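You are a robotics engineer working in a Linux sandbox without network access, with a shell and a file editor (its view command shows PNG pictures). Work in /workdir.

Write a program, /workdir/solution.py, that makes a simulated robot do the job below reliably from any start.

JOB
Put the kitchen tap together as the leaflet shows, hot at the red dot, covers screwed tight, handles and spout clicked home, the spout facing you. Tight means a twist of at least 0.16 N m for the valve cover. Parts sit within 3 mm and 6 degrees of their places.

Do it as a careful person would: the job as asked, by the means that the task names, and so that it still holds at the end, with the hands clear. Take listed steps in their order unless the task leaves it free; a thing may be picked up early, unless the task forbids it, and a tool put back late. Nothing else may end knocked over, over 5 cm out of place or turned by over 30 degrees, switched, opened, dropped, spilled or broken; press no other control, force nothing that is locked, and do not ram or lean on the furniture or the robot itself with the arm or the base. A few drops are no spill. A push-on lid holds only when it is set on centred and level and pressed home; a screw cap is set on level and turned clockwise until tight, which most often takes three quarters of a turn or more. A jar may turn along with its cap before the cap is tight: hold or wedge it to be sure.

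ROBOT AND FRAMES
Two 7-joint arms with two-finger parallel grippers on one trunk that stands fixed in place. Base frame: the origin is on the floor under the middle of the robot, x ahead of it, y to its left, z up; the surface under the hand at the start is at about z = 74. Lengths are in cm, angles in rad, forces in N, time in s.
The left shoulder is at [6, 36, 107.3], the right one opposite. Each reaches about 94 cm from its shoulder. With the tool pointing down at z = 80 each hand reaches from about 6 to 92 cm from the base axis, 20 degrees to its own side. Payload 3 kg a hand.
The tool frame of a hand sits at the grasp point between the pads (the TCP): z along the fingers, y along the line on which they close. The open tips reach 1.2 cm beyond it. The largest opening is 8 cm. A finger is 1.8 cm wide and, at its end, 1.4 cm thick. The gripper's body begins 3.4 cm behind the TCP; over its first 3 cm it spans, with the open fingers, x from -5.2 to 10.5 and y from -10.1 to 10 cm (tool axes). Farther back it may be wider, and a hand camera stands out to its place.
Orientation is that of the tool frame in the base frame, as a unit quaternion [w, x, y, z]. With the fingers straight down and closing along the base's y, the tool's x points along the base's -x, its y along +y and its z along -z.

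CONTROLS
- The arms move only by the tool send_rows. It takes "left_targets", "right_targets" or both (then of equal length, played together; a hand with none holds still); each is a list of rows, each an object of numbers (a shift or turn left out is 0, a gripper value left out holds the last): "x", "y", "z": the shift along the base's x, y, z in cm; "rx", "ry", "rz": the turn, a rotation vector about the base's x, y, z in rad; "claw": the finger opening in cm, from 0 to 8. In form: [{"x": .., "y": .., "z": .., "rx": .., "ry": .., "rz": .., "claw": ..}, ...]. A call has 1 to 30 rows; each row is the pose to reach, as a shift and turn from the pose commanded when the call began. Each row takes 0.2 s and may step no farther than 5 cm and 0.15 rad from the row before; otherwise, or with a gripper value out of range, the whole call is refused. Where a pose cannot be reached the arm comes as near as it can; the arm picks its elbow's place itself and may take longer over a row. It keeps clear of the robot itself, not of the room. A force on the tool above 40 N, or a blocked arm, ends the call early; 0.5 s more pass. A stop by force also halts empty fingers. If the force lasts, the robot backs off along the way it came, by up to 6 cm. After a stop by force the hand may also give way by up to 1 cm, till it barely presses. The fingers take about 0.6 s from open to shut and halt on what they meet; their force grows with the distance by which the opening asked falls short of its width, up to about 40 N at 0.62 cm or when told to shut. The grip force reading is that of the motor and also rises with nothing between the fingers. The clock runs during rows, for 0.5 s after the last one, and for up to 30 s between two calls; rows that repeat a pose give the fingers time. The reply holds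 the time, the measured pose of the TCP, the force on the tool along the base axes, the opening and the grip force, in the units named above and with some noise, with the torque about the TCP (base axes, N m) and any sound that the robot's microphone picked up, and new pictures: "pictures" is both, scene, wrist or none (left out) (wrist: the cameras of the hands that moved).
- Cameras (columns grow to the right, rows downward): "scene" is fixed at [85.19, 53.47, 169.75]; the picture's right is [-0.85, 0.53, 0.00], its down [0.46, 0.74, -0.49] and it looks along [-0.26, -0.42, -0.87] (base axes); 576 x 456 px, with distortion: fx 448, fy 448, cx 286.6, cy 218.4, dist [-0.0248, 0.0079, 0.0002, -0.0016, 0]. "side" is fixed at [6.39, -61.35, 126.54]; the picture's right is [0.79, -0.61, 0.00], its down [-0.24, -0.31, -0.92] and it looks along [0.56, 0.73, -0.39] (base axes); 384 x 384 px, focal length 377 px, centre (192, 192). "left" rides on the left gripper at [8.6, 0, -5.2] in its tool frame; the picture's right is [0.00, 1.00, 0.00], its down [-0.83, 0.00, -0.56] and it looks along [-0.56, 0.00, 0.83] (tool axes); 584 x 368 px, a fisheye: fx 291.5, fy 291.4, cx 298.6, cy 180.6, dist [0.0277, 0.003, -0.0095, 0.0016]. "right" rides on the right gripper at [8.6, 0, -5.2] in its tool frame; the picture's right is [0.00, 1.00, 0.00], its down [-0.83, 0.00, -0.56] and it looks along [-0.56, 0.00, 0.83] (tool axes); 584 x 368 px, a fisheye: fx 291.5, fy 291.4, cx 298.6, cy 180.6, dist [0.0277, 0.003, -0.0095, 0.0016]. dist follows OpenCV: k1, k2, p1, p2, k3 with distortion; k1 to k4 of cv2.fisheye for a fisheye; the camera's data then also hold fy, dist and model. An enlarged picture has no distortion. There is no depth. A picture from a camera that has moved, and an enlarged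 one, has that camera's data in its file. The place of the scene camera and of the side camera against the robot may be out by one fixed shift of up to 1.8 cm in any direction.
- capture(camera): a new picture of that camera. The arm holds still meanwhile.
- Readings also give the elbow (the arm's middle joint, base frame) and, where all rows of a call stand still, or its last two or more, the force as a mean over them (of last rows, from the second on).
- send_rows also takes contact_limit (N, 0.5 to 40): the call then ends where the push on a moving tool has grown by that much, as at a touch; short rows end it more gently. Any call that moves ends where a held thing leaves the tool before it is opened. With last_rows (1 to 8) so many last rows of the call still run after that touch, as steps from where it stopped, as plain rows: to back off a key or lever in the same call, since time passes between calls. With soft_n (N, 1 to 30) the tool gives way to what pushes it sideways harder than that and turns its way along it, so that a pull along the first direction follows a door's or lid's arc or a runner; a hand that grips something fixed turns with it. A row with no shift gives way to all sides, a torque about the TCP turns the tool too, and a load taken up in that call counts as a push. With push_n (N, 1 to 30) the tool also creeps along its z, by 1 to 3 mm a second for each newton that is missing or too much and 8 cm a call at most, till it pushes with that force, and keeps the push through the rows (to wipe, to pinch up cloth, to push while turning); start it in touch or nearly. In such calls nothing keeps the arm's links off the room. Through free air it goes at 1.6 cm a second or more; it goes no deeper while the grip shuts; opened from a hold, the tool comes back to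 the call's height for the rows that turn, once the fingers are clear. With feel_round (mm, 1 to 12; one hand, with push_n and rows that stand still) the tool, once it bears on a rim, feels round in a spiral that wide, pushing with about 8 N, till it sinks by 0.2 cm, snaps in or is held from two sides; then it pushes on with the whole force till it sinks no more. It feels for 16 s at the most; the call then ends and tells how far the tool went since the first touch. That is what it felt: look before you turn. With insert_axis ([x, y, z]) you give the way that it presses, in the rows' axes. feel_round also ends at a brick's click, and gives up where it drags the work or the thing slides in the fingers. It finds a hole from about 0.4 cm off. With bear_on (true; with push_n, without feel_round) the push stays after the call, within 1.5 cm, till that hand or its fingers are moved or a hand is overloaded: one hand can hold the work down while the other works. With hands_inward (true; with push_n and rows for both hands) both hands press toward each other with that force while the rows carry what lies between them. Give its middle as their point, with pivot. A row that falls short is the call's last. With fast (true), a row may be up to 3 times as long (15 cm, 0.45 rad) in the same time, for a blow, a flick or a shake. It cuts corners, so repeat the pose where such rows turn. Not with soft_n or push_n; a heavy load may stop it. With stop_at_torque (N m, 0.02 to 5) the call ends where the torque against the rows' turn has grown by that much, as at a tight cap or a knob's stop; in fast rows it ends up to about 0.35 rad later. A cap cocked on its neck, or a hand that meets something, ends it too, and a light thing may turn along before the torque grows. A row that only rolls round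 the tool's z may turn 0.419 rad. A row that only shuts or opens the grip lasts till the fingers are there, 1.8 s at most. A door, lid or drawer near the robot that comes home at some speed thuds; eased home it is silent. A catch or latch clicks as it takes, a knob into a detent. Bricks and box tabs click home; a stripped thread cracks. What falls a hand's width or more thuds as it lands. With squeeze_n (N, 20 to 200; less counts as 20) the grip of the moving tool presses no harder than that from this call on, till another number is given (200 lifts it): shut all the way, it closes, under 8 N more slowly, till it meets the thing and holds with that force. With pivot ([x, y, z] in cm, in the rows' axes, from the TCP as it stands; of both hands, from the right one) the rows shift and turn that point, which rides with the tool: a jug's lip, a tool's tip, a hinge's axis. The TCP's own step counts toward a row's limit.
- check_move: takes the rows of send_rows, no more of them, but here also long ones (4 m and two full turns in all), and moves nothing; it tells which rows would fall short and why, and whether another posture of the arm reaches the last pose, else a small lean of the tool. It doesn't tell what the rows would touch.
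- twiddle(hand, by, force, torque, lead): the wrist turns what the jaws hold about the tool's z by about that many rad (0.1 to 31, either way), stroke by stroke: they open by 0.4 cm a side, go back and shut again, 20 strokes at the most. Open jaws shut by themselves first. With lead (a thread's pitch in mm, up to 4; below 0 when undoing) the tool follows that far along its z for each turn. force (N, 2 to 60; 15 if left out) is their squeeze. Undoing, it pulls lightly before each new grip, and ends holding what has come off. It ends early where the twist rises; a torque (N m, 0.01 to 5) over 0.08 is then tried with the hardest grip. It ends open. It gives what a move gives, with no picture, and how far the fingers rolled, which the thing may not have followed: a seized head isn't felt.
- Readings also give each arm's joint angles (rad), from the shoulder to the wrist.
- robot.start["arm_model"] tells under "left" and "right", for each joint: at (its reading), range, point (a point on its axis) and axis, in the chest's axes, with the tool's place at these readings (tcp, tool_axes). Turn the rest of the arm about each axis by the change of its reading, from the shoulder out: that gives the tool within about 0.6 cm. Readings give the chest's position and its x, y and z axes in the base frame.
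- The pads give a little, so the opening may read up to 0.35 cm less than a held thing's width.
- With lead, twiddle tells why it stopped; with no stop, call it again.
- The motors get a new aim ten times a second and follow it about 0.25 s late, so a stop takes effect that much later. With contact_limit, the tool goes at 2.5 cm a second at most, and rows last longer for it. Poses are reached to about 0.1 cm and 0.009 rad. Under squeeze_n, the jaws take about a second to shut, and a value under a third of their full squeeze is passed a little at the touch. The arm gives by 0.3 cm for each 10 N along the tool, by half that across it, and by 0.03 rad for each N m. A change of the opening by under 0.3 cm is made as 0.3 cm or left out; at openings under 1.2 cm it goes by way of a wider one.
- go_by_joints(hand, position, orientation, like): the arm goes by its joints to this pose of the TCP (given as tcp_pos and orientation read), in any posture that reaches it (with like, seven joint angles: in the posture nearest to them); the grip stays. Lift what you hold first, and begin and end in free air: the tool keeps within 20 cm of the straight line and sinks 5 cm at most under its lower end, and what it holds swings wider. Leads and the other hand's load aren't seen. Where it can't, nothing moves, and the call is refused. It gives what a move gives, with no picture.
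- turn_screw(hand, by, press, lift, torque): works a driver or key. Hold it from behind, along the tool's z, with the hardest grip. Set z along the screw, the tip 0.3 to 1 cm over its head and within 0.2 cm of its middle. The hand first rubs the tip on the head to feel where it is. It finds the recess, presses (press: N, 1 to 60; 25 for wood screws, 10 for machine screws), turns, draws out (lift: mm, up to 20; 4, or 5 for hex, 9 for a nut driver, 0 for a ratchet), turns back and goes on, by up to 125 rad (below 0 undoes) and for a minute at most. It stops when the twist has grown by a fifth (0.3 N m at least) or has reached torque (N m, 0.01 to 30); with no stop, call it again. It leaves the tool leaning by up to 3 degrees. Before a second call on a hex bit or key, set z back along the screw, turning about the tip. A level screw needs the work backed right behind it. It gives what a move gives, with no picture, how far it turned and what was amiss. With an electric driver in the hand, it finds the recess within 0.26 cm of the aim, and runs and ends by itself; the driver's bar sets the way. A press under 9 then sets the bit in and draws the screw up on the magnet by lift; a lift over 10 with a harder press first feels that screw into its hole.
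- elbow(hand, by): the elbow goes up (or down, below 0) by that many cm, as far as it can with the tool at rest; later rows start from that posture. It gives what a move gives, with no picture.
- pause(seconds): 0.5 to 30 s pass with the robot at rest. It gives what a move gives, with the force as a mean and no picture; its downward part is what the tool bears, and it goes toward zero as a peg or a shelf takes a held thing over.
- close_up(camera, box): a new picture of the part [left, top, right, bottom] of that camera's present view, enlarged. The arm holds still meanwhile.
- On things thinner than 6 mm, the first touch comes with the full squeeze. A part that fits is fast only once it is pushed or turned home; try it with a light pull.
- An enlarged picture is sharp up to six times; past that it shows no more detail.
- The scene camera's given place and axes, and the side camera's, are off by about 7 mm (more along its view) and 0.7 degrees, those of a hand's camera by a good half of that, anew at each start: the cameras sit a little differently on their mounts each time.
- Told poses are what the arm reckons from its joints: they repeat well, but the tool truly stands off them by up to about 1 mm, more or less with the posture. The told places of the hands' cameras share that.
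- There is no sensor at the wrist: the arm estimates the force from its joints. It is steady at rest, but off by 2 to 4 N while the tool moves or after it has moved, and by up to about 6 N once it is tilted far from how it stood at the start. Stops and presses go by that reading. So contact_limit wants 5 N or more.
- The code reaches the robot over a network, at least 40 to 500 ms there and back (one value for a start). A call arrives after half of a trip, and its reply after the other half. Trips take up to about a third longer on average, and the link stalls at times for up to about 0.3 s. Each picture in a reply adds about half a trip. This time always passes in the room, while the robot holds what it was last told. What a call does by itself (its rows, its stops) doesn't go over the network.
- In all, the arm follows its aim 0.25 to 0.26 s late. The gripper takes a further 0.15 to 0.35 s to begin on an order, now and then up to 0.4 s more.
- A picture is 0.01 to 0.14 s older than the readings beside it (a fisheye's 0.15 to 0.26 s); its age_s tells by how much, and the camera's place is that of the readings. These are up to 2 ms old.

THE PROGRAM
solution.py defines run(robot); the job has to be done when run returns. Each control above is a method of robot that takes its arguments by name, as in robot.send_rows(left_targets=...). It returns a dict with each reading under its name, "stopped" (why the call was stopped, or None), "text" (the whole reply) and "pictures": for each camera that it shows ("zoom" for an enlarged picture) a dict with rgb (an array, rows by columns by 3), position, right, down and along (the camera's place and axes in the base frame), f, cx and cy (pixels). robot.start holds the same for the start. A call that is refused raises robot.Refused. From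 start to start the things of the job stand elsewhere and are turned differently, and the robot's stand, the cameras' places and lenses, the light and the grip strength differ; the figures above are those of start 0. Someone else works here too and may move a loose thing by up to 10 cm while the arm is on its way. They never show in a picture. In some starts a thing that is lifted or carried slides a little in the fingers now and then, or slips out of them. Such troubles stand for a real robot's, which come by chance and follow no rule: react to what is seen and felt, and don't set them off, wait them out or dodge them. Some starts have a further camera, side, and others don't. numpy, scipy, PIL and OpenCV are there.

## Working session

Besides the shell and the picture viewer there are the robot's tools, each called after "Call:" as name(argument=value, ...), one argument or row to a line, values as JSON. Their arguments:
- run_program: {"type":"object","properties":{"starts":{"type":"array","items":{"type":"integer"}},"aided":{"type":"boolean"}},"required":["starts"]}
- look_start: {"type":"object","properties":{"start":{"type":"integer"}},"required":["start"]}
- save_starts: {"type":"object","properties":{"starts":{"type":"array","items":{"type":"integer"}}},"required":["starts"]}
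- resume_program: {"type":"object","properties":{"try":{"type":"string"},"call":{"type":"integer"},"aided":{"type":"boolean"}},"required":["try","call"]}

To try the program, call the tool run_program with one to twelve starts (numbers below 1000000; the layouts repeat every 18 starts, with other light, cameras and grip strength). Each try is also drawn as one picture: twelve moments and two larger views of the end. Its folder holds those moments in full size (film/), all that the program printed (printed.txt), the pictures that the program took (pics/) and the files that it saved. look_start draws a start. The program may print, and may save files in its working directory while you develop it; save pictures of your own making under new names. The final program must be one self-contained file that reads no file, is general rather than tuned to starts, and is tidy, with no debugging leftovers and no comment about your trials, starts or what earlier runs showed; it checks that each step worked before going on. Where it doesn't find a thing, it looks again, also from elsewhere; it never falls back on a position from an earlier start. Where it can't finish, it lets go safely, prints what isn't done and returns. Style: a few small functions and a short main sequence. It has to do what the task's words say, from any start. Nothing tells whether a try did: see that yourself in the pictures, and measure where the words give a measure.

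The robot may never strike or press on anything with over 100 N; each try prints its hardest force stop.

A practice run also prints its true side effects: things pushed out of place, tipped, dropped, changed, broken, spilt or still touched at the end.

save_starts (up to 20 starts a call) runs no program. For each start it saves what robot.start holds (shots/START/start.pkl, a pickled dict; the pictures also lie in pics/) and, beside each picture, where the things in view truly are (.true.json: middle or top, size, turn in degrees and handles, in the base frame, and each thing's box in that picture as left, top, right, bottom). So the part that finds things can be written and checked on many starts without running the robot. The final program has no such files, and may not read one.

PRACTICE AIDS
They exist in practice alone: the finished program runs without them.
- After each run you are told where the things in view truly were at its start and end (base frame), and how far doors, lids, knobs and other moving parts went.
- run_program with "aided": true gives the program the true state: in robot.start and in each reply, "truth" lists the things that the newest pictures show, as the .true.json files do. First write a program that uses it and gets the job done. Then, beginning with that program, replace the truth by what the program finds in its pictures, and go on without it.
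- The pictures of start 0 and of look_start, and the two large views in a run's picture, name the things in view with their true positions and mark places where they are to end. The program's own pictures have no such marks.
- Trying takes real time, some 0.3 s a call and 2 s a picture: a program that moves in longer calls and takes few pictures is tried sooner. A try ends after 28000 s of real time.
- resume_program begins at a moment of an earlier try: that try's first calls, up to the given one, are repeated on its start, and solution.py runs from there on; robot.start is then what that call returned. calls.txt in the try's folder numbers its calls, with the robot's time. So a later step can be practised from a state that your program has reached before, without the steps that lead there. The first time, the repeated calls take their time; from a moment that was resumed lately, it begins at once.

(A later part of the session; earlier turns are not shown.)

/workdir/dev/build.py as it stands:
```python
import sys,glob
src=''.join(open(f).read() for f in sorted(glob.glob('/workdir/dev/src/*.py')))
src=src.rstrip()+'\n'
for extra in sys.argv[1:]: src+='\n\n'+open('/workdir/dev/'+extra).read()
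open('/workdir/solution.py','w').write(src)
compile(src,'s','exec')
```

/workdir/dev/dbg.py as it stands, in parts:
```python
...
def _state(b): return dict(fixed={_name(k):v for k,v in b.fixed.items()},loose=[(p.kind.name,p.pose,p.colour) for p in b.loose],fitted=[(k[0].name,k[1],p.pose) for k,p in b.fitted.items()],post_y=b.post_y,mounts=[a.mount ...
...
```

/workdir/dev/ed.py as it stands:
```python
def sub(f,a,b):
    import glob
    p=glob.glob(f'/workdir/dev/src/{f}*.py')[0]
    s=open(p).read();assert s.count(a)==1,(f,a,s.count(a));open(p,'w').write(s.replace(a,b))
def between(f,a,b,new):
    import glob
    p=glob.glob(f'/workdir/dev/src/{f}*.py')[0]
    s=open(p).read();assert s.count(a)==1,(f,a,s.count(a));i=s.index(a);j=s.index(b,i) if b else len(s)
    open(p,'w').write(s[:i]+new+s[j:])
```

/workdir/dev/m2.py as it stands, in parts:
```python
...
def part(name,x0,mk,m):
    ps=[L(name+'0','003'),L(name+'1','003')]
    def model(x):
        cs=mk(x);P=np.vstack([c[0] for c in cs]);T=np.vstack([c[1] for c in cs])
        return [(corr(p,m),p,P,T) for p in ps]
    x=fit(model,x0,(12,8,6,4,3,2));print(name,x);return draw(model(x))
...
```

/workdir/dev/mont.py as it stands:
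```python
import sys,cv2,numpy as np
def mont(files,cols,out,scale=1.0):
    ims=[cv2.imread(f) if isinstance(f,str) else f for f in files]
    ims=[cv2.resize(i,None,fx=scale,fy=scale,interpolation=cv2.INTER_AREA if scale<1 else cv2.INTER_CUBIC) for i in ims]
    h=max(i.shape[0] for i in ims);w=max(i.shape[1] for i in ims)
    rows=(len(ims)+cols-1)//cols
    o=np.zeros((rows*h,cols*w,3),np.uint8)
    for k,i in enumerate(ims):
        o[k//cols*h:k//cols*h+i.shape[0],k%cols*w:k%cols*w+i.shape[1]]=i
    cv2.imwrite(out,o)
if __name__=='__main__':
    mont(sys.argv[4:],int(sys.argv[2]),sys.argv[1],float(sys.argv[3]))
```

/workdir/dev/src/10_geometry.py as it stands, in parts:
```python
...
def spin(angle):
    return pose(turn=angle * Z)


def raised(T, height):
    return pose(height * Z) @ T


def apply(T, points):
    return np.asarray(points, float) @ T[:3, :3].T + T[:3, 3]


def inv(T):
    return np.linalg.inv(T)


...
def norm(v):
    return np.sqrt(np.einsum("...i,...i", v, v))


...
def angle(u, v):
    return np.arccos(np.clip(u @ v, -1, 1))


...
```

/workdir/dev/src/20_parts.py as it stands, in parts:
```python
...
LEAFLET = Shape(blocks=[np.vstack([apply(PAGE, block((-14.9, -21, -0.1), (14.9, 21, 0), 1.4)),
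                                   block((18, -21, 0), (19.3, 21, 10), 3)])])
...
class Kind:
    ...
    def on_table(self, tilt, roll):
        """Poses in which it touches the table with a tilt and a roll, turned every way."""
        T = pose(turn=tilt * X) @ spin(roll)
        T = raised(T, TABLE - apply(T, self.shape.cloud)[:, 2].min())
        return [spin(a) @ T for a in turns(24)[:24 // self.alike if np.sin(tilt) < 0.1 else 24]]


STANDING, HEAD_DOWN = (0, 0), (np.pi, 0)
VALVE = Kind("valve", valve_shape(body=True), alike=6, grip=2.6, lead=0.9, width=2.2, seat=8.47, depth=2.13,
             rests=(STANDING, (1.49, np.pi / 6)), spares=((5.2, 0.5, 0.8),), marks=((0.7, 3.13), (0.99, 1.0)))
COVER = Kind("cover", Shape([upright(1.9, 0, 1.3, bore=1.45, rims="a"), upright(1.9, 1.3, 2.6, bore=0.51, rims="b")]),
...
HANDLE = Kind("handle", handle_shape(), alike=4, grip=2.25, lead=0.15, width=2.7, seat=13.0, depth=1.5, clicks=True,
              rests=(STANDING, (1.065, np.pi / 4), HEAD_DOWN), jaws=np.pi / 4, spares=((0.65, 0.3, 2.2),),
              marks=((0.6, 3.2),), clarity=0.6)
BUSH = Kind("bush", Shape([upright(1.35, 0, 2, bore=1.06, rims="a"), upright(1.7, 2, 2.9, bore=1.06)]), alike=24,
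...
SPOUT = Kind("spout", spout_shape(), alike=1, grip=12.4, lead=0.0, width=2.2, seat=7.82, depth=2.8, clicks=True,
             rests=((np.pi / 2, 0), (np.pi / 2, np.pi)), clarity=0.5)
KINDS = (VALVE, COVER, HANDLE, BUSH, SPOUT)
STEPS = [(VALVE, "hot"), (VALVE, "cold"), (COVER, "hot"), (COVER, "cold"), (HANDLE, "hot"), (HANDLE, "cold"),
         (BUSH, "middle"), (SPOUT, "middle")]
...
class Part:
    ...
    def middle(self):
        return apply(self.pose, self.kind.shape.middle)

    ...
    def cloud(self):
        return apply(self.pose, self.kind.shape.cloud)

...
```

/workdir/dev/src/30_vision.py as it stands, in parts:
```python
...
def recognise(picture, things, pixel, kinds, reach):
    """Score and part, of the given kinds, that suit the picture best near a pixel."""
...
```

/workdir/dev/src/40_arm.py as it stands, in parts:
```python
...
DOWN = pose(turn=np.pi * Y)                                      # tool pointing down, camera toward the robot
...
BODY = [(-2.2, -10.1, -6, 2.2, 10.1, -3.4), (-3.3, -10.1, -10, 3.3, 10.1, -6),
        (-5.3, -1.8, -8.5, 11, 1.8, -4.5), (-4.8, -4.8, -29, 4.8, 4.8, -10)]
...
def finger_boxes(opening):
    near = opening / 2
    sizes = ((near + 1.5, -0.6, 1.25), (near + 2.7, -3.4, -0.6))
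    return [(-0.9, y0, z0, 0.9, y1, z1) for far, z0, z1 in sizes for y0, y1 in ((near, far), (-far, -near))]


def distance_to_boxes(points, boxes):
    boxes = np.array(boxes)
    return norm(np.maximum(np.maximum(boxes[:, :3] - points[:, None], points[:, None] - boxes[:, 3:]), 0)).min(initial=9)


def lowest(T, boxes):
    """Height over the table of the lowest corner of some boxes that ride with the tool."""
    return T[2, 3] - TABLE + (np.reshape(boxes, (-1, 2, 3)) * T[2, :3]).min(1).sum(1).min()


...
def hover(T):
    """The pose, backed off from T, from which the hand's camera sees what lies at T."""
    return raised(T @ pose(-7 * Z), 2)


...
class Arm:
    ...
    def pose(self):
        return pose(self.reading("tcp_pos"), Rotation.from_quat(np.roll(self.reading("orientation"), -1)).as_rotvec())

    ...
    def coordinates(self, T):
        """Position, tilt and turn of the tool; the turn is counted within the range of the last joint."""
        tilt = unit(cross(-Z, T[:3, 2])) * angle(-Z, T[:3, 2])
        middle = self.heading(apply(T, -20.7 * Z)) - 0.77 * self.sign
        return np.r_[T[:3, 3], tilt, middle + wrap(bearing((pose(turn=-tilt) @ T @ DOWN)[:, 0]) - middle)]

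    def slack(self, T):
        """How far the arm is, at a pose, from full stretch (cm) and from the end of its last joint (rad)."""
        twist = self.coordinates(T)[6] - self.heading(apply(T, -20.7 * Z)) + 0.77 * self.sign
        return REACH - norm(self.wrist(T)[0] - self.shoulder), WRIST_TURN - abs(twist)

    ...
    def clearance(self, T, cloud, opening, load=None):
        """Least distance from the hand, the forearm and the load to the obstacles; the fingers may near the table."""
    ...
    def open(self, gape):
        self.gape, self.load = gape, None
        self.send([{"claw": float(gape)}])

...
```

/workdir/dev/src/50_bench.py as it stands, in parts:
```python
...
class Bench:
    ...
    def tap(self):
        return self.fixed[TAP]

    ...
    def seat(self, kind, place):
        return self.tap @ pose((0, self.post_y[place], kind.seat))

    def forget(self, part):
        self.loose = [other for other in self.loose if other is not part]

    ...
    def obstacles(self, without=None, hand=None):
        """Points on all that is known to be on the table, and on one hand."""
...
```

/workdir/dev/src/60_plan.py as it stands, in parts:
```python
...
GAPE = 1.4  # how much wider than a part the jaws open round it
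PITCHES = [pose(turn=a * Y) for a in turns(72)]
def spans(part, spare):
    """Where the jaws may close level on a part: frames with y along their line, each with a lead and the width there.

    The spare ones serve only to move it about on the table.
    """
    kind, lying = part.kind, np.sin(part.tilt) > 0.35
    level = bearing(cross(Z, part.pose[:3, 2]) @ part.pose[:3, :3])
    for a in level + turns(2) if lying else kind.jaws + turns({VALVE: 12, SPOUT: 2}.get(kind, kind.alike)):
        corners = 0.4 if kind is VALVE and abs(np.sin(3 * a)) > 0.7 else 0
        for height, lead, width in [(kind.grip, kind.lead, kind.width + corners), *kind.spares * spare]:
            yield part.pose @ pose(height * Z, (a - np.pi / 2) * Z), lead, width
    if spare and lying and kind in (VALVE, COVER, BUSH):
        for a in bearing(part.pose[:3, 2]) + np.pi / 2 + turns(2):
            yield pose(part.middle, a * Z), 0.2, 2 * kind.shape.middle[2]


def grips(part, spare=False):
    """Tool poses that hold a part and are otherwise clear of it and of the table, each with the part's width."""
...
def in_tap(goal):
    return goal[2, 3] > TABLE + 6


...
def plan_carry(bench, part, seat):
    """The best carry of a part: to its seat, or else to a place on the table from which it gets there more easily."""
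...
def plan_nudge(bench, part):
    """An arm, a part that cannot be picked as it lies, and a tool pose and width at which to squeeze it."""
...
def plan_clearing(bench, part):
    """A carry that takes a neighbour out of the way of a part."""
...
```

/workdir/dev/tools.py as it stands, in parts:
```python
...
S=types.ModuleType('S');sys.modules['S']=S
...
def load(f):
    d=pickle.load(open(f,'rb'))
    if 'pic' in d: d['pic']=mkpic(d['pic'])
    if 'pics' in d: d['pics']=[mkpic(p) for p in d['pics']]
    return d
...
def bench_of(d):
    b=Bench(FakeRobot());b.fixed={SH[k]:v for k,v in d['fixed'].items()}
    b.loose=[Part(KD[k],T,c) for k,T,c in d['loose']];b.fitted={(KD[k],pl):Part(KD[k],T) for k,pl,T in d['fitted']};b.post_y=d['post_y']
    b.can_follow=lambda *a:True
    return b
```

View /workdir/dev/a.png

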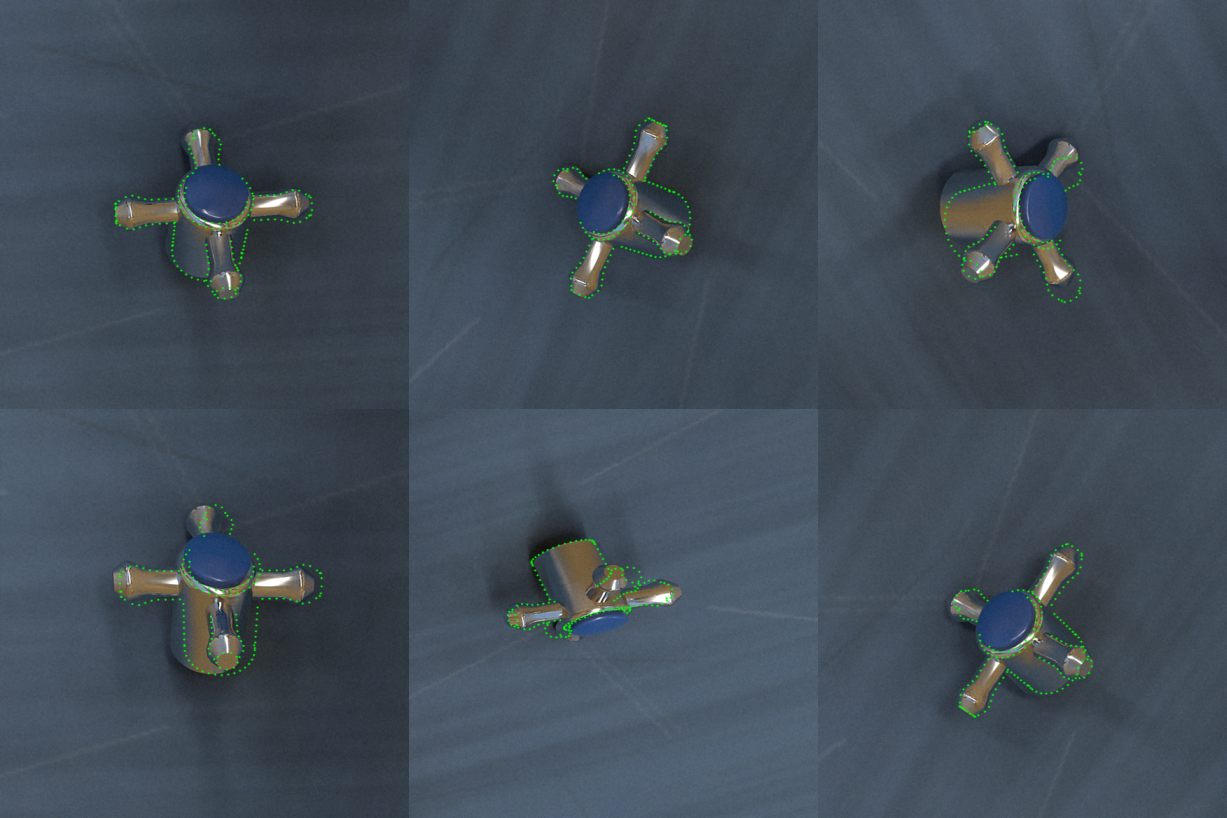

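```bash
cd /workdir/dev; python3 - <<'E'
import glob,re
from collections import Counter
C=Counter()
for f in sorted(glob.glob('/workdir/runs/0*/log.txt')):
    if '/020_' in f: continue
    L=open(f).read().split('\n')
    for i,l in enumerate(L):
        if 'slipped out' in l:
            j=i-1
            while L[j].lstrip().startswith('#'): j-=1
            k=j
            while k>0 and not L[k].startswith('PLAN'): k-=1
            m=re.match(r'PLAN #(\d+)',L[k]);n=re.match(r'\s*# (\d+)',L[i-1])
            print(f[14:26],l[18:26],L[j].split()[:3], (int(n[1])-int(m[1])) if m and n else None)
E
sed -n 296,312p ../runs/023_start28/calls.txt | cut -c1-200
```

```text
019_start13/ cover sl ['fit', '53', 'check_place'] 9
019_start13/ cover sl ['fit', '57', 'check_place'] 10
019_start13/ cover sl ['recognise', '65', '0.83'] 11
019_start16/ cover sl ['fit', '44', 'check_place'] 11
019_start16/ cover sl ['recognise', '58', '0.71'] 9
019_start17/ valve sl ['fit', '23', 'check_place'] 10
021_start22/ handle s ['fit', '75', 'check_place'] 10
021_start25/ handle s ['fit', '61', 'check_place'] 9
021_start25/ bush sli ['fit', '83', 'check_place'] 10
021_start35/ valve sl ['fit', '23', 'check_place'] 10
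021_start35/ handle s ['fit', '69', 'check_place'] 10
023_start28/ cover sl ['fit', '32', 'check_place'] 10
023_start28/ cover sl ['fit', '36', 'check_place'] 9
023_start28/ bush sli ['LOAD', 'True', '3.26'] 13
023_start29/ valve sl ['fit', '14', 'check_place'] 9
023_start34/ handle s ['fit', '65', 'check_place'] 9
023_start36/ cover sl ['fit', '33', 'check_place'] 10
023_start36/ bush sli ['fit', '83', 'check_place'] 10
296 685.7 s send_rows
297 688.2 s send_rows
298 688.3 s capture
299 688.5 s close_up
300 691.4 s send_rows
301 691.4 s close_up
302 694.6 s send_rows
303 696.3 s send_rows
304 698.2 s send_rows
305 702.9 s send_rows
306 704.5 s send_rows
307 704.5 s close_up
308 706.0 s send_rows
309 707.4 s send_rows
310 709.4 s send_rows
311 712.1 s send_rows
312 712.2 s capture
```

```bash
cd /workdir/dev; python3 - <<'E'
from ed import *
sub('20','''              rests=(STANDING, (1.065, np.pi / 4), HEAD_DOWN), jaws=np.pi / 4, spares=((0.65, 0.3, 2.2),),
              marks=((0.6, 3.2),), clarity=0.6)''','''              rests=(STANDING, (1.065, np.pi / 4), HEAD_DOWN, *ON_ONE_SPOKE), jaws=np.pi / 4,
              spares=((0.65, 0.3, 2.2),), marks=((0.6, 3.2),), clarity=0.6)''')
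sub('20','''STANDING, HEAD_DOWN = (0, 0), (np.pi, 0)
''','''STANDING, HEAD_DOWN = (0, 0), (np.pi, 0)
ON_ONE_SPOKE = [(0.805 + 0.45 * roll ** 2, roll) for roll in np.arange(-2, 3) * np.pi / 12]
''')
sub('60','''    kind, lying = part.kind, np.sin(part.tilt) > 0.35
''','''    kind, lying = part.kind, np.sin(part.tilt) > 0.35 and part.kind is not HANDLE
''')
sub('60','''    """Where the jaws may close level on a part:''','''    """Where the jaws may close on a part:''')
E
cat > t15.py <<'E'
from tools import *
import time
for f in sorted(glob.glob('/workdir/runs/'+sys.argv[1])):
  d=load(f)
  if d['kind']=='spout' or (len(sys.argv)>2 and d['kind'] not in sys.argv[2:]): continue
  t=time.time();s,p=recognise(d['pic'],d['things'],d['pixel'],KINDS[:4],d['reach']);up=p.pose[2,:3]
  print(f[14:30],d['kind'],round(d['score'],2),round(angle(d['pose'][:3,2],Z),2),'->',round(s,2),p.kind.name,p.colour,p.middle.round(2),round(p.tilt,2),np.degrees(np.arctan2(up[0],up[1])).round(),round(time.time()-t,1))
E
python3 t15.py '023_start34/0[6-8]*_rec.pkl'; python3 t15.py '02[01]_start*/0[5-9]*_rec.pkl' handle
```

```text
023_start34/066_ handle 0.43 0.0 -> 1.01 handle cold [ 67.63 -39.15  75.89] 0.84 15.0 2.6
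023_start34/067_ handle 0.37 0.0 -> 0.94 handle cold [ 67.58 -39.12  75.89] 0.84 15.0 2.7
023_start34/068_ cover 0.28 1.57 -> 1.01 handle cold [ 67.66 -39.1   75.89] 0.84 15.0 2.6
023_start34/069_ handle 0.34 0.0 -> 1.02 handle cold [ 67.61 -39.04  75.89] 0.84 15.0 2.5
023_start34/071_ handle 0.4 1.06 -> 0.64 handle cold [ 67.4  -38.94  75.89] 0.84 15.0 2.7
023_start34/072_ handle 0.49 0.0 -> 0.96 handle cold [ 67.65 -39.12  75.89] 0.84 15.0 2.6
023_start34/074_ handle 0.36 0.0 -> 1.07 handle cold [ 67.41 -39.25  75.89] 0.84 15.0 2.4
023_start34/075_ handle 0.35 1.06 -> 0.9 handle cold [ 67.44 -39.11  75.89] 0.84 15.0 2.4
023_start34/077_ handle 0.41 3.14 -> 1.02 handle cold [ 67.6  -39.05  75.89] 0.84 15.0 2.4
023_start34/079_ handle 0.35 1.06 -> 0.72 handle cold [ 67.42 -38.96  75.89] 0.84 15.0 2.6
023_start34/080_ handle 0.44 3.14 -> 0.96 handle cold [ 67.65 -39.14  75.89] 0.84 15.0 2.6
020_start0/060_r handle 1.11 0.0 -> 1.11 handle hot [45.98  3.69 75.6 ] 0.0 0.0 2.6
020_start0/073_r handle 0.94 1.06 -> 0.94 handle cold [ 55.07 -14.9   75.71] 1.06 45.0 2.4
020_start14/079_ handle 0.9 1.06 -> 0.9 handle hot [37.78 -9.95 75.71] 1.06 45.0 3.2
020_start14/092_ handle 1.06 3.14 -> 1.06 handle  [ 50.24 -36.7   75.6 ] 3.14 0.0 2.6
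020_start14/096_ handle 1.0 1.06 -> 1.0 handle cold [ 46.03 -28.65  75.71] 1.06 45.0 2.6
020_start5/058_r handle 0.99 0.0 -> 0.99 handle hot [ 49.36 -18.64  75.6 ] 0.0 0.0 3.0
020_start5/062_r handle 1.04 0.0 -> 1.04 handle hot [ 48.95 -19.08  75.6 ] 0.0 0.0 2.9
020_start5/075_r handle 0.97 3.14 -> 0.97 handle  [ 62.18 -22.1   75.6 ] 3.14 0.0 2.4
020_start5/081_r handle 0.8 3.14 -> 0.8 handle  [44.98  3.06 75.6 ] 3.14 0.0 2.4
020_start5/087_r handle 0.91 1.06 -> 0.91 handle cold [44.64  2.86 75.71] 1.06 45.0 2.5
020_start8/058_r handle 0.85 1.06 -> 0.85 handle hot [ 51.09 -24.87  75.71] 1.06 45.0 2.6
020_start8/077_r handle 0.9 1.06 -> 0.9 handle cold [ 52.4  -18.31  75.71] 1.06 45.0 2.8
021_start18/073_ handle 1.05 0.0 -> 1.05 handle cold [54.9  -5.13 75.6 ] 0.0 0.0 2.7
021_start22/050_ handle 0.21 1.06 -> 0.26 handle  [57.04 -4.77 75.89] 0.84 -15.0 2.7
021_start22/076_ handle 0.86 1.06 -> 0.86 handle cold [ 65.55 -35.42  75.71] 1.06 45.0 2.6
021_start25/062_ handle 1.1 1.06 -> 1.1 handle hot [49.85  1.64 75.71] 1.06 45.0 2.4
021_start35/070_ handle 0.95 0.0 -> 0.95 handle cold [32.91  0.67 75.6 ] 0.0 0.0 2.8
```

```bash
cd /workdir/dev; python3 - <<'E'
from ed import *
sub('20','''ON_ONE_SPOKE = [(0.805 + 0.45 * roll ** 2, roll) for roll in np.arange(-2, 3) * np.pi / 12]
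''','''ON_ONE_SPOKE = (0.84, np.pi / 12), (0.84, -np.pi / 12)
''')
E
cat > t16.py <<'E'
from tools import *
from collections import Counter
rng=np.random.default_rng(int(sys.argv[1]));seen={};mode=sys.argv[3]
for f in sorted(glob.glob('/workdir/runs/02[13]_start*/*_state.pkl'),reverse=True):
    d=pickle.load(open(f,'rb'))
    if 'post_y' in d and len(d['loose'])==8 and all(abs(T[2,2])>.9 or k=='spout' for k,T,c in d['loose']): seen[int(f.split('start')[1].split('/')[0])%18]=d
print(sorted(seen));C=Counter()
for rep in range(int(sys.argv[2])):
  for n,d in seen.items():
    d.setdefault('fitted',[]);b=bench_of(d)
    for kind,place in STEPS:
        p=max([q for q in b.loose if q.kind is kind and q.colour in(place,'')],key=lambda q:q.middle[1]*b.post_y[place])
        b.forget(p);cloud=b.obstacles()
        if mode=='far' and (p.middle[0]>76 or kind is SPOUT) or mode=='spoke' and kind is HANDLE:
            for k in range(30):
                a=rng.uniform(0,7)
                if mode=='far': T=pose(apply(spin(a),rng.uniform(5,10)*X))@p.pose
                else:
                    T=spin(rng.uniform(0,7))@kind.on_table(*kind.rests[3+rng.integers(2)])[0]
                    T=pose(np.r_[p.middle[:2]+rng.uniform(0,5)*np.array([np.cos(a),np.sin(a)])-apply(T,kind.shape.middle)[:2],0])@T
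                q=Part(kind,T)
                if norm(q.cloud[::3,None,:2]-cloud[:,:2]).min()>1.5 and (mode!='far' or np.cos(a)>0): break
            else: q=None
            if q:
                b.loose.append(q);r=plan_carry(b,q,b.seat(kind,place))
                s=('direct' if in_tap(r.goal) else 'stage') if r else 'nudge' if plan_nudge(b,q) else 'clear' if plan_clearing(b,q) else 'FAIL'
                if s not in('direct','stage'): print(n,s,kind.name,round(np.degrees(q.tilt)),q.middle.round(1),'tap',b.tap[:2,3].round(),'leaf',b.fixed[LEAFLET][:2,3].round(),flush=True)
                if s=='FAIL':
                    pickle.dump(dict(fixed=d['fixed'],loose=[(x.kind.name,x.pose,x.colour) for x in b.loose],fitted=[(k[0].name,k[1],x.pose) for k,x in b.fitted.items()],post_y=b.post_y,part=(kind.name,q.pose),args=(b.seat(kind,place),)),open(f'/tmp/fail_{mode}_{sys.argv[1]}_{rep}_{n}_{kind.name}.pkl','wb'))
                C[s]+=1;b.forget(q)
        b.fitted[kind,place]=Part(kind,b.seat(kind,place))
print(C)
E
(timeout 560 python3 t16.py 1 2 far > /tmp/far.txt 2>&1 &) ; timeout 560 python3 t16.py 1 2 spoke; sleep 60; cat /tmp/far.txt
```

```text
[0, 1, 2, 3, 4, 5, 6, 7, 8, 9, 10, 11, 12, 13, 14, 15, 16, 17]
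4 nudge handle 48 [ 51.9 -21.6  75.9] tap [75. -6.] leaf [95. -6.]
4 nudge handle 48 [ 48.6 -34.7  75.9] tap [75. -6.] leaf [95. -6.]
3 nudge handle 48 [ 54.5 -14.4  75.9] tap [65.  4.] leaf [83. 14.]
3 nudge handle 48 [ 38.4 -10.2  75.9] tap [65.  4.] leaf [83. 14.]
2 nudge handle 48 [ 49.7 -12.   75.9] tap [64. -1.] leaf [80.  6.]
2 nudge handle 48 [ 47.1 -21.   75.9] tap [64. -1.] leaf [80.  6.]
1 nudge handle 48 [ 52.8 -24.5  75.9] tap [70. -6.] leaf [87. -6.]
1 nudge handle 48 [ 53.5 -43.2  75.9] tap [70. -6.] leaf [87. -6.]
0 nudge handle 48 [45.8  3.8 75.9] tap [65. 14.] leaf [85. 16.]
0 nudge handle 48 [ 49.  -15.   75.9] tap [65. 14.] leaf [85. 16.]
16 nudge handle 48 [ 54.8 -18.9  75.9] tap [69. -1.] leaf [89.  5.]
16 nudge handle 48 [ 72.6 -37.8  75.9] tap [69. -1.] leaf [89.  5.]
15 nudge handle 48 [38.  -1.2 75.9] tap [64.  9.] leaf [85. 10.]
15 nudge handle 48 [ 50.  -22.2  75.9] tap [64.  9.] leaf [85. 10.]
14 nudge handle 48 [ 49.7 -19.   75.9] tap [65. -6.] leaf [85. -1.]
14 nudge handle 48 [ 43.2 -30.8  75.9] tap [65. -6.] leaf [85. -1.]
12 nudge handle 48 [ 61.3 -17.   75.9] tap [69. -1.] leaf [84.  7.]
12 nudge handle 48 [ 45.8 -20.1  75.9] tap [69. -1.] leaf [84.  7.]
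11 nudge handle 48 [58.4 -4.6 75.9] tap [75.  9.] leaf [93. 14.]
11 nudge handle 48 [ 65.  -19.   75.9] tap [75.  9.] leaf [93. 14.]
10 nudge handle 48 [ 49.9 -20.8  75.9] tap [64.  9.] leaf [83.  6.]
10 nudge handle 48 [ 55.8 -24.5  75.9] tap [64.  9.] leaf [83.  6.]
9 nudge handle 48 [50.1 -7.8 75.9] tap [74. -6.] leaf [90.  4.]
9 nudge handle 48 [ 55.  -26.2  75.9] tap [74. -6.] leaf [90.  4.]
17 nudge handle 48 [ 62.7 -21.6  75.9] tap [70. -1.] leaf [85. 11.]
17 nudge handle 48 [ 53.2 -31.5  75.9] tap [70. -1.] leaf [85. 11.]
13 nudge handle 48 [50.7  3.2 75.9] tap [64. 14.] leaf [84. 14.]
13 nudge handle 48 [ 51.6 -10.5  75.9] tap [64. 14.] leaf [84. 14.]
8 nudge handle 48 [ 50.8 -18.6  75.9] tap [65. -1.] leaf [85. -7.]
8 nudge handle 48 [ 60.2 -32.   75.9] tap [65. -1.] leaf [85. -7.]
7 nudge handle 48 [43.3  3.6 75.9] tap [69.  9.] leaf [88.  6.]
7 nudge handle 48 [ 55.5 -19.4  75.9] tap [69.  9.] leaf [88.  6.]
6 nudge handle 48 [ 59.6 -15.1  75.9] tap [75.  4.] leaf [94. -4.]
6 nudge handle 48 [ 68.1 -21.5  75.9] tap [75.  4.] leaf [94. -4.]
5 nudge handle 48 [ 55.9 -19.8  75.9] tap [75. -1.] leaf [93. -1.]
5 nudge handle 48 [ 61.6 -28.8  75.9] tap [75. -1.] leaf [93. -1.]
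4 nudge handle 48 [ 57.3 -18.5  75.9] tap [75. -6.] leaf [95. -6.]
4 nudge handle 48 [ 48.2 -34.1  75.9] tap [75. -6.] leaf [95. -6.]
3 nudge handle 48 [ 60.1 -17.7  75.9] tap [65.  4.] leaf [83. 14.]
3 nudge handle 48 [44.  -7.6 75.9] tap [65.  4.] leaf [83. 14.]
2 nudge handle 48 [ 51.3 -13.4  75.9] tap [64. -1.] leaf [80.  6.]
2 nudge handle 48 [ 45.2 -25.3  75.9] tap [64. -1.] leaf [80.  6.]
1 nudge handle 48 [ 57.6 -32.7  75.9] tap [70. -6.] leaf [87. -6.]
1 nudge handle 48 [ 49.  -40.5  75.9] tap [70. -6.] leaf [87. -6.]
0 nudge handle 48 [46.8  4.7 75.9] tap [65. 14.] leaf [85. 16.]
0 nudge handle 48 [ 50.  -10.2  75.9] tap [65. 14.] leaf [85. 16.]
16 nudge handle 48 [ 54.7 -17.9  75.9] tap [69. -1.] leaf [89.  5.]
16 nudge handle 48 [ 66.1 -35.7  75.9] tap [69. -1.] leaf [89.  5.]
15 nudge handle 48 [39.7  2.7 75.9] tap [64.  9.] leaf [85. 10.]
15 nudge handle 48 [ 50.2 -23.8  75.9] tap [64.  9.] leaf [85. 10.]
14 nudge handle 48 [ 44.4 -20.3  75.9] tap [65. -6.] leaf [85. -1.]
14 nudge handle 48 [ 41.9 -28.5  75.9] tap [65. -6.] leaf [85. -1.]
12 nudge handle 48 [ 59.2 -14.8  75.9] tap [69. -1.] leaf [84.  7.]
12 nudge handle 48 [ 50.2 -20.3  75.9] tap [69. -1.] leaf [84.  7.]
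11 nudge handle 48 [57.3 -5.2 75.9] tap [75.  9.] leaf [93. 14.]
11 nudge handle 48 [ 67.4 -16.1  75.9] tap [75.  9.] leaf [93. 14.]
10 nudge handle 48 [ 47.9 -22.1  75.9] tap [64.  9.] leaf [83.  6.]
10 nudge handle 48 [ 54.9 -24.5  75.9] tap [64.  9.] leaf [83.  6.]
9 nudge handle 48 [ 45.5 -11.   75.9] tap [74. -6.] leaf [90.  4.]
9 nudge handle 48 [ 54.6 -26.1  75.9] tap [74. -6.] leaf [90.  4.]
17 nudge handle 48 [ 65.3 -19.3  75.9] tap [70. -1.] leaf [85. 11.]
17 nudge handle 48 [ 56.1 -33.3  75.9] tap [70. -1.] leaf [85. 11.]
13 nudge handle 48 [50.5  2.7 75.9] tap [64. 14.] leaf [84. 14.]
13 nudge handle 48 [ 57.1 -10.1  75.9] tap [64. 14.] leaf [84. 14.]
8 nudge handle 48 [ 53.1 -19.   75.9] tap [65. -1.] leaf [85. -7.]
8 nudge handle 48 [ 57.2 -30.8  75.9] tap [65. -1.] leaf [85. -7.]
7 nudge handle 48 [43.  -2.6 75.9] tap [69.  9.] leaf [88.  6.]
7 nudge handle 48 [ 58.8 -22.5  75.9] tap [69.  9.] leaf [88.  6.]
6 nudge handle 48 [ 61.5 -15.2  75.9] tap [75.  4.] leaf [94. -4.]
6 nudge handle 48 [ 72.  -22.3  75.9] tap [75.  4.] leaf [94. -4.]
5 nudge handle 48 [ 59.5 -19.7  75.9] tap [75. -1.] leaf [93. -1.]
5 nudge handle 48 [ 61.3 -29.5  75.9] tap [75. -1.] leaf [93. -1.]
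Counter({'nudge': 72})
[0, 1, 2, 3, 4, 5, 6, 7, 8, 9, 10, 11, 12, 13, 14, 15, 16, 17]
4 clear valve 0 [91.4 -7.1 77. ] tap [75. -6.] leaf [95. -6.]
4 FAIL valve 0 [90.9 -7.6 77. ] tap [75. -6.] leaf [95. -6.]
1 nudge cover 0 [90.6 18.7 75.3] tap [70. -6.] leaf [87. -6.]
1 FAIL bush 0 [81.6 -2.2 75.4] tap [70. -6.] leaf [87. -6.]
16 nudge spout 90 [ 91.4 -25.8  75.2] tap [69. -1.] leaf [89.  5.]
12 FAIL cover 0 [93.6 35.2 75.3] tap [69. -1.] leaf [84.  7.]
11 FAIL bush 0 [86.5 16.6 75.4] tap [75.  9.] leaf [93. 14.]
11 nudge spout 90 [ 90.5 -12.4  75.2] tap [75.  9.] leaf [93. 14.]
7 FAIL cover 0 [101.8  34.7  75.3] tap [69.  9.] leaf [88.  6.]
5 FAIL cover 0 [97.4 25.  75.3] tap [75. -1.] leaf [93. -1.]
4 FAIL valve 0 [92.5 -0.3 77. ] tap [75. -6.] leaf [95. -6.]
4 nudge spout 90 [ 93.9 -33.3  75.2] tap [75. -6.] leaf [95. -6.]
3 FAIL valve 0 [91.1 39.8 77. ] tap [65.  4.] leaf [83. 14.]
1 FAIL bush 0 [82.6 -0.2 75.4] tap [70. -6.] leaf [87. -6.]
12 FAIL cover 0 [95.5 32.  75.3] tap [69. -1.] leaf [84.  7.]
11 FAIL bush 0 [89.8 19.7 75.4] tap [75.  9.] leaf [93. 14.]
7 FAIL cover 0 [102.4  32.4  75.3] tap [69.  9.] leaf [88.  6.]
5 FAIL cover 0 [99.5 29.6 75.3] tap [75. -1.] leaf [93. -1.]
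Counter({'direct': 75, 'FAIL': 13, 'nudge': 4, 'stage': 3, 'clear': 1})
```

```bash
cd /workdir/dev; cat > t17.py <<'E'
from tools import *
import time
src=open('src/60_plan.py').read()
for a,b in zip(sys.argv[2::2],sys.argv[3::2]):
    assert a in src,a; src=src.replace(a,b)
exec(src,S.__dict__)
for f in sorted(glob.glob(sys.argv[1])):
    d=pickle.load(open(f,'rb'));b=bench_of(d)
    p=[q for q in b.loose if np.allclose(q.pose,d['part'][1])][0]
    t=time.time();r=S.plan_carry(b,p,d['args'][0]);c=lambda T:np.round(r.arm.coordinates(T)[[0,1,2,3,4,6]],1)
    n=r or S.plan_nudge(b,p)
    print(f[-22:-4],p.middle.round(1),'leaf',b.fixed[LEAFLET][:2,3].round(),r and (r.arm.side,round(r.width,1),c(r.take),in_tap(r.goal)),bool(n),round(time.time()-t))
E
cp ../runs/023_start28/086_noplan.pkl /tmp/fail_far_28.pkl
timeout 550 python3 t17.py '/tmp/fail_far*' 'angle(T[:3, 2], -Z) < 0.9' 'angle(T[:3, 2], -Z) < 1.25' '> 1.08' '> (1.08 if in_tap(goal) else 1.25)' 'np.linspace(-0.8, 0.8, 9)' 'np.linspace(-1.2, 1.2, 13)'
```

```text
il_far_1_0_11_bush [86.5 16.6 75.4] leaf [93. 14.] None False 6
l_far_1_0_12_cover [93.6 35.2 75.3] leaf [84.  7.] None False 5
ail_far_1_0_1_bush [81.6 -2.2 75.4] leaf [87. -6.] None False 7
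il_far_1_0_4_valve [90.9 -7.6 77. ] leaf [95. -6.] None False 9
il_far_1_0_5_cover [97.4 25.  75.3] leaf [93. -1.] None False 6
il_far_1_0_7_cover [101.8  34.7  75.3] leaf [88.  6.] None False 7
il_far_1_1_11_bush [89.8 19.7 75.4] leaf [93. 14.] None False 7
l_far_1_1_12_cover [95.5 32.  75.3] leaf [84.  7.] None False 7
ail_far_1_1_1_bush [82.6 -0.2 75.4] leaf [87. -6.] None False 9
il_far_1_1_3_valve [91.1 39.8 77. ] leaf [83. 14.] None False 10
il_far_1_1_4_valve [92.5 -0.3 77. ] leaf [95. -6.] None False 7
il_far_1_1_5_cover [99.5 29.6 75.3] leaf [93. -1.] None False 5
il_far_1_1_7_cover [102.4  32.4  75.3] leaf [88.  6.] None False 6
/tmp/fail_far_28 [91.8 34.9 75.4] leaf [83.  6.] None False 7
```

```bash
cd /workdir/dev; cat > t18.py <<'E'
from tools import *
T=pose((55,-15,0))@HANDLE.on_table(*HANDLE.rests[3])[0];part=Part(HANDLE,T)
for (across,lead,width) in spans(part,True):
    print('width',width,'incl',np.degrees(np.arcsin(across[2,1])).round())
    for k,pitch in enumerate(PITCHES):
        G=across@pitch@DOWN@pose(-lead*Z)
        if angle(G[:3,2],-Z)<.9 and k%2==0:
            up=max(0,.1-lowest(G,finger_boxes(width+GAPE)));G=raised(G,up);c=apply(inv(G),part.cloud)
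            print('   ',k*5,round(angle(G[:3,2],-Z),2),'raise',round(up,2),'body',round(distance_to_boxes(c,BODY),2),'fing',[round(distance_to_boxes(c,finger_boxes(width+g)),2) for g in (.6,1.,1.4)],'low',round(lowest(G,BODY),2))
E
python3 t18.py | head -60
```

```text
width 2.7 incl 40.0
    0 0.84 raise 1.14 body 3.36 fing [np.float64(0.0), np.float64(0.0), np.float64(0.0)] low -1.5
    300 0.86 raise 1.15 body 2.29 fing [np.float64(0.0), np.float64(0.0), np.float64(0.0)] low -1.58
    310 0.78 raise 1.1 body 2.51 fing [np.float64(0.0), np.float64(0.0), np.float64(0.0)] low -1.16
    320 0.72 raise 1.03 body 2.74 fing [np.float64(0.0), np.float64(0.0), np.float64(0.0)] low -0.82
    330 0.7 raise 0.92 body 2.92 fing [np.float64(0.0), np.float64(0.02), np.float64(0.02)] low -0.59
    340 0.72 raise 1.01 body 3.11 fing [np.float64(0.0), np.float64(0.01), np.float64(0.01)] low -0.77
    350 0.76 raise 1.09 body 3.24 fing [np.float64(0.0), np.float64(0.0), np.float64(0.0)] low -1.09
width 2.2 incl 40.0
    0 0.84 raise 1.95 body 2.45 fing [np.float64(0.0), np.float64(0.0), np.float64(0.0)] low -1.67
    300 0.86 raise 1.95 body 2.17 fing [np.float64(0.0), np.float64(0.0), np.float64(0.0)] low -1.74
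    310 0.78 raise 1.9 body 2.21 fing [np.float64(0.0), np.float64(0.0), np.float64(0.0)] low -1.32
    320 0.72 raise 1.82 body 2.26 fing [np.float64(0.0), np.float64(0.0), np.float64(0.0)] low -0.98
    330 0.7 raise 1.71 body 2.29 fing [np.float64(0.0), np.float64(0.0), np.float64(0.0)] low -0.75
    340 0.72 raise 1.8 body 2.35 fing [np.float64(0.0), np.float64(0.0), np.float64(0.0)] low -0.93
    350 0.76 raise 1.89 body 2.39 fing [np.float64(0.0), np.float64(0.0), np.float64(0.0)] low -1.25
width 2.7 incl 22.0
    0 0.84 raise 0.42 body 2.88 fing [np.float64(0.0), np.float64(0.07), np.float64(0.22)] low -1.92
    10 0.69 raise 0.42 body 2.78 fing [np.float64(0.0), np.float64(0.07), np.float64(0.26)] low -0.07
    20 0.56 raise 0.38 body 2.66 fing [np.float64(0.0), np.float64(0.08), np.float64(0.24)] low 1.11
    30 0.45 raise 0.3 body 2.49 fing [np.float64(0.0), np.float64(0.11), np.float64(0.15)] low 1.56
    40 0.39 raise 0.18 body 2.14 fing [np.float64(0.0), np.float64(0.0), np.float64(0.0)] low 1.88
    50 0.39 raise 0.21 body 1.92 fing [np.float64(0.0), np.float64(0.0), np.float64(0.0)] low 1.83
    60 0.47 raise 0.32 body 1.82 fing [np.float64(0.0), np.float64(0.0), np.float64(0.0)] low 1.48
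    70 0.58 raise 0.39 body 1.73 fing [np.float64(0.0), np.float64(0.0), np.float64(0.0)] low 1.01
    80 0.72 raise 0.42 body 1.64 fing [np.float64(0.0), np.float64(0.0), np.float64(0.0)] low 0.44
    90 0.87 raise 0.41 body 1.55 fing [np.float64(0.0), np.float64(0.0), np.float64(0.0)] low -0.21
width 2.2 incl 22.0
    0 0.84 raise 1.29 body 2.01 fing [np.float64(0.0), np.float64(0.0), np.float64(0.0)] low -2.02
    10 0.69 raise 1.28 body 2.01 fing [np.float64(0.0), np.float64(0.0), np.float64(0.0)] low -0.16
    20 0.56 raise 1.22 body 2.03 fing [np.float64(0.0), np.float64(0.0), np.float64(0.0)] low 1.02
    30 0.45 raise 1.14 body 2.01 fing [np.float64(0.0), np.float64(0.0), np.float64(0.0)] low 1.46
    40 0.39 raise 1.02 body 1.84 fing [np.float64(0.0), np.float64(0.0), np.float64(0.0)] low 1.79
    50 0.39 raise 1.04 body 1.81 fing [np.float64(0.0), np.float64(0.0), np.float64(0.0)] low 1.73
    60 0.47 raise 1.16 body 1.92 fing [np.float64(0.0), np.float64(0.0), np.float64(0.0)] low 1.38
    70 0.58 raise 1.24 body 2.04 fing [np.float64(0.0), np.float64(0.0), np.float64(0.0)] low 0.92
    80 0.72 raise 1.28 body 2.16 fing [np.float64(0.0), np.float64(0.0), np.float64(0.0)] low 0.35
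    90 0.87 raise 1.29 body 2.27 fing [np.float64(0.0), np.float64(0.0), np.float64(0.0)] low -0.3
width 2.7 incl -40.0
    0 0.84 raise 1.14 body 3.36 fing [np.float64(0.0), np.float64(0.0), np.float64(0.0)] low -1.5
    10 0.76 raise 1.09 body 3.24 fing [np.float64(0.0), np.float64(0.0), np.float64(0.0)] low -1.09
    20 0.72 raise 1.01 body 3.11 fing [np.float64(0.0), np.float64(0.01), np.float64(0.01)] low -0.77
    30 0.7 raise 0.92 body 2.92 fing [np.float64(0.0), np.float64(0.02), np.float64(0.02)] low -0.59
    40 0.72 raise 1.03 body 2.74 fing [np.float64(0.0), np.float64(0.0), np.float64(0.0)] low -0.82
    50 0.78 raise 1.1 body 2.51 fing [np.float64(0.0), np.float64(0.0), np.float64(0.0)] low -1.16
    60 0.86 raise 1.15 body 2.29 fing [np.float64(0.0), np.float64(0.0), np.float64(0.0)] low -1.58
width 2.2 incl -40.0
    0 0.84 raise 1.95 body 2.45 fing [np.float64(0.0), np.float64(0.0), np.float64(0.0)] low -1.67
    10 0.76 raise 1.89 body 2.39 fing [np.float64(0.0), np.float64(0.0), np.float64(0.0)] low -1.25
    20 0.72 raise 1.8 body 2.35 fing [np.float64(0.0), np.float64(0.0), np.float64(0.0)] low -0.93
    30 0.7 raise 1.71 body 2.29 fing [np.float64(0.0), np.float64(0.0), np.float64(0.0)] low -0.75
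    40 0.72 raise 1.82 body 2.26 fing [np.float64(0.0), np.float64(0.0), np.float64(0.0)] low -0.98
    50 0.78 raise 1.9 body 2.21 fing [np.float64(0.0), np.float64(0.0), np.float64(0.0)] low -1.32
    60 0.86 raise 1.95 body 2.17 fing [np.float64(0.0), np.float64(0.0), np.float64(0.0)] low -1.74
width 2.7 incl -22.0
    0 0.84 raise 0.42 body 2.88 fing [np.float64(0.0), np.float64(0.07), np.float64(0.22)] low -0.07
    270 0.87 raise 0.41 body 1.55 fing [np.float64(0.0), np.float64(0.0), np.float64(0.0)] low -2.28
    280 0.72 raise 0.42 body 1.64 fing [np.float64(0.0), np.float64(0.0), np.float64(0.0)] low -0.44
    290 0.58 raise 0.39 body 1.73 fing [np.float64(0.0), np.float64(0.0), np.float64(0.0)] low 1.01
    300 0.47 raise 0.32 body 1.82 fing [np.float64(0.0), np.float64(0.0), np.float64(0.0)] low 1.48
```

```bash
cd /workdir/dev; cat > t19.py <<'E'
from tools import *
from collections import Counter
src=open('src/60_plan.py').read().replace('angle(T[:3, 2], -Z) < 0.9','angle(T[:3, 2], -Z) < 1.25');exec(src,S.__dict__)
for f in sorted(glob.glob(sys.argv[1])):
    d=pickle.load(open(f,'rb'));b=bench_of(d)
    p=[q for q in b.loose if np.allclose(q.pose,d['part'][1])][0];cloud=b.obstacles(without=p);R=[]
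    for T,w in S.grips(p,True):
      for arm in b.arms:
        st,tw=arm.slack(T)
        if st>-3 and tw>.1:
            room=[arm.clearance(P,cloud,w+GAPE) for P in (T,raised(T,3),T@pose(-3.5*Z),hover(T))]
            R.append((min(st,min(room)*2),arm.side,round(st,1),round(tw,2),np.round(room,1),arm.coordinates(T)[[3,4,6]].round(2),w))
    R.sort(key=lambda r:-r[0]);print(f[-18:],p.middle.round(1),b.fixed[LEAFLET][:2,3].round())
    for r in R[:3]: print('    ',*r[1:])
E
timeout 550 python3 t19.py '/tmp/fail_far*'
```

```text
ar_1_0_11_bush.pkl [86.5 16.6 75.4] [93. 14.]
     left 1.4 2.46 [0.  0.  0.  0.1] [-0.58 -0.18 -1.27] 3.3
     left 1.1 2.48 [0.  0.  0.  0.1] [-0.5  -0.16 -1.27] 3.3
     left 0.7 2.5 [0. 0. 0. 0.] [-0.42 -0.13 -1.27] 3.3
r_1_0_12_cover.pkl [93.6 35.2 75.3] [84.  7.]
     left 0.0 2.28 [0.  0.  0.  1.6] [-0.09 -0.52 -0.18] 3.75
     left 0.1 1.98 [0.  0.  0.  0.2] [ 0.04 -0.52  0.08] 3.75
     left 0.0 0.3 [0.  0.  0.  1.6] [-0.09 -0.52 -3.32] 3.75
far_1_0_1_bush.pkl [81.6 -2.2 75.4] [87. -6.]
     right 0.5 1.34 [0.3 2.1 1.3 1.3] [-0.1  -0.24  2.76] 3.3
     right 0.1 1.05 [0.  1.2 1.9 2.2] [-0.02 -0.17  3.02] 3.3
     right 0.5 0.78 [0.  1.2 1.4 3.1] [ 0.02 -0.17  3.28] 3.3
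ar_1_0_4_valve.pkl [90.9 -7.6 77. ] [95. -6.]
     right 0.0 0.86 [-0.1  2.8  2.8  4.1] [ 0.   -0.7   3.14] 0.8
     right 0.0 1.71 [-0.1  0.2  0.   0. ] [ 0.  -0.7  0. ] 0.8
     right -0.2 2.33 [0.  1.3 0.  0.5] [ 0.31 -0.53  0.53] 0.8
ar_1_0_5_cover.pkl [97.4 25.  75.3] [93. -1.]
     left -2.7 0.46 [0.1 0.5 1.4 5. ] [-0.12 -0.86 -3.28] 3.75
     left -2.7 0.46 [0.  0.4 1.4 5. ] [-0.11 -0.78 -3.28] 3.75
     left -2.7 2.12 [-2.7  0.3 -0.2  3.9] [-0.11 -0.78 -0.14] 3.75
ar_1_0_7_cover.pkl [101.8  34.7  75.3] [88.  6.]
ar_1_1_11_bush.pkl [89.8 19.7 75.4] [93. 14.]
     left 0.7 2.7 [0.  0.3 1.1 1.9] [-0.52 -0.33 -1.01] 3.3
     left 0.2 2.72 [0.  0.1 0.9 1.8] [-0.44 -0.28 -1.01] 3.3
     left 2.6 0.78 [0. 0. 0. 0.] [ 0.04 -0.96 -3.1 ] 3.3
r_1_1_12_cover.pkl [95.5 32.  75.3] [84.  7.]
     left -0.6 0.64 [0. 0. 0. 0.] [ 0.07 -0.78 -3.06] 3.75
     left -0.6 0.33 [0. 0. 0. 0.] [-0.14 -0.77 -3.32] 3.75
     left -0.8 0.64 [0. 0. 0. 0.] [ 0.06 -0.7  -3.06] 3.75
far_1_1_1_bush.pkl [82.6 -0.2 75.4] [87. -6.]
     left 0.4 0.11 [0.  0.  0.  0.5] [-0.86 -0.12  1.71] 3.3
     left 0.5 0.13 [0.  0.  0.  0.3] [-0.95 -0.14  1.71] 3.3
     left 0.4 0.14 [0. 0. 0. 0.] [-1.04 -0.15  1.71] 3.3
ar_1_1_3_valve.pkl [91.1 39.8 77. ] [83. 14.]
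     left 2.4 2.75 [0.  0.  1.3 3.3] [-0.31 -0.53 -0.53] 2.6
     left 1.8 2.74 [0.  0.  0.9 3. ] [-0.26 -0.45 -0.53] 2.6
     left 1.0 2.72 [0.  0.  0.3 2.5] [-0.22 -0.38 -0.53] 2.6
ar_1_1_4_valve.pkl [92.5 -0.3 77. ] [95. -6.]
ar_1_1_5_cover.pkl [99.5 29.6 75.3] [93. -1.]
ar_1_1_7_cover.pkl [102.4  32.4  75.3] [88.  6.]
mp/fail_far_28.pkl [91.8 34.9 75.4] [83.  6.]
     left 1.3 2.82 [0.1 1.  2.9 6.1] [-0.37 -0.49 -0.65] 3.3
     left 0.7 2.81 [0.  0.7 2.3 5.6] [-0.32 -0.42 -0.65] 3.3
     left 0.0 2.8 [0.  0.4 1.7 5. ] [-0.26 -0.35 -0.65] 3.3
```

```bash
cd /workdir/dev; python3 build.py dbg.py; cat m_fall.py
```

```text
# practice only: let each part fall once, with a sideways swing, just after it is lifted
_pick=pick;_DONE={};_RNG=[None]
def pick(bench,carry):
    _pick(bench,carry);arm=carry.arm;key=(carry.part.kind,len(bench.fitted))
    if _RNG[0] is None: _RNG[0]=np.random.default_rng(int(arm.robot.start['left_tcp_pos'][0]*100)+_SEED)
    if key not in _DONE and carry.part.kind.name in _WHICH:
        _DONE[key]=1;d=_RNG[0].normal(size=2);d=_SWING*d/norm(d)
        arm.load=None;arm.send([dict(x=float(d[0]*k),y=float(d[1]*k),rx=.05*k,claw=0 if k<1 else 6.) for k in range(5)]);arm.robot.pause(seconds=1)
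        raise Trouble(f'practice drop of {carry.part.kind.name}')
_SEED,_SWING,_WHICH=0,1.5,('handle','bush','spout')
```

Call:
run_program(
  starts=[34],
)

```text
start 34: the program ran to its end; ended at 799 s after 293 calls; force stops 0; side effects: none; picture: runs/024_start34/film.png
truly, at the start (base frame, cm): hot tap valve middle [83.6, -0.1, 77.0], turned -109.0 degrees; cold tap valve middle [51.5, 8.4, 77.0], turned -123.0 degrees; spout bush middle [52.1, -10.3, 75.4], turned -150.0 degrees; valve cover middle [84.2, 27.2, 75.3], turned 35.0 degrees; hot tap handle middle [52.9, -19.5, 75.6], turned -35.0 degrees; valve cover middle [57.7, 9.3, 75.3], turned 162.0 degrees; cold tap handle middle [69.0, -39.5, 75.6], turned -152.0 degrees; tap spout middle [83.3, -30.3, 75.2], turned -118.0 degrees
truly, at the end (base frame, cm): hot tap valve middle [69.6, 6.5, 85.5], turned -28.0 degrees; cold tap valve middle [69.5, -8.4, 85.5], turned -89.0 degrees; spout bush middle [69.5, -0.9, 83.3], turned -120.0 degrees; valve cover middle [69.5, 6.5, 85.1], turned -14.0 degrees; hot tap handle middle [69.6, 6.5, 88.6], turned 0.0 degrees; valve cover middle [69.5, -8.5, 85.1], turned 124.0 degrees; cold tap handle middle [69.5, -8.4, 88.6], turned 180.0 degrees; tap spout middle [63.5, -1.0, 91.9], turned -90.0 degrees
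The tap is together.
```

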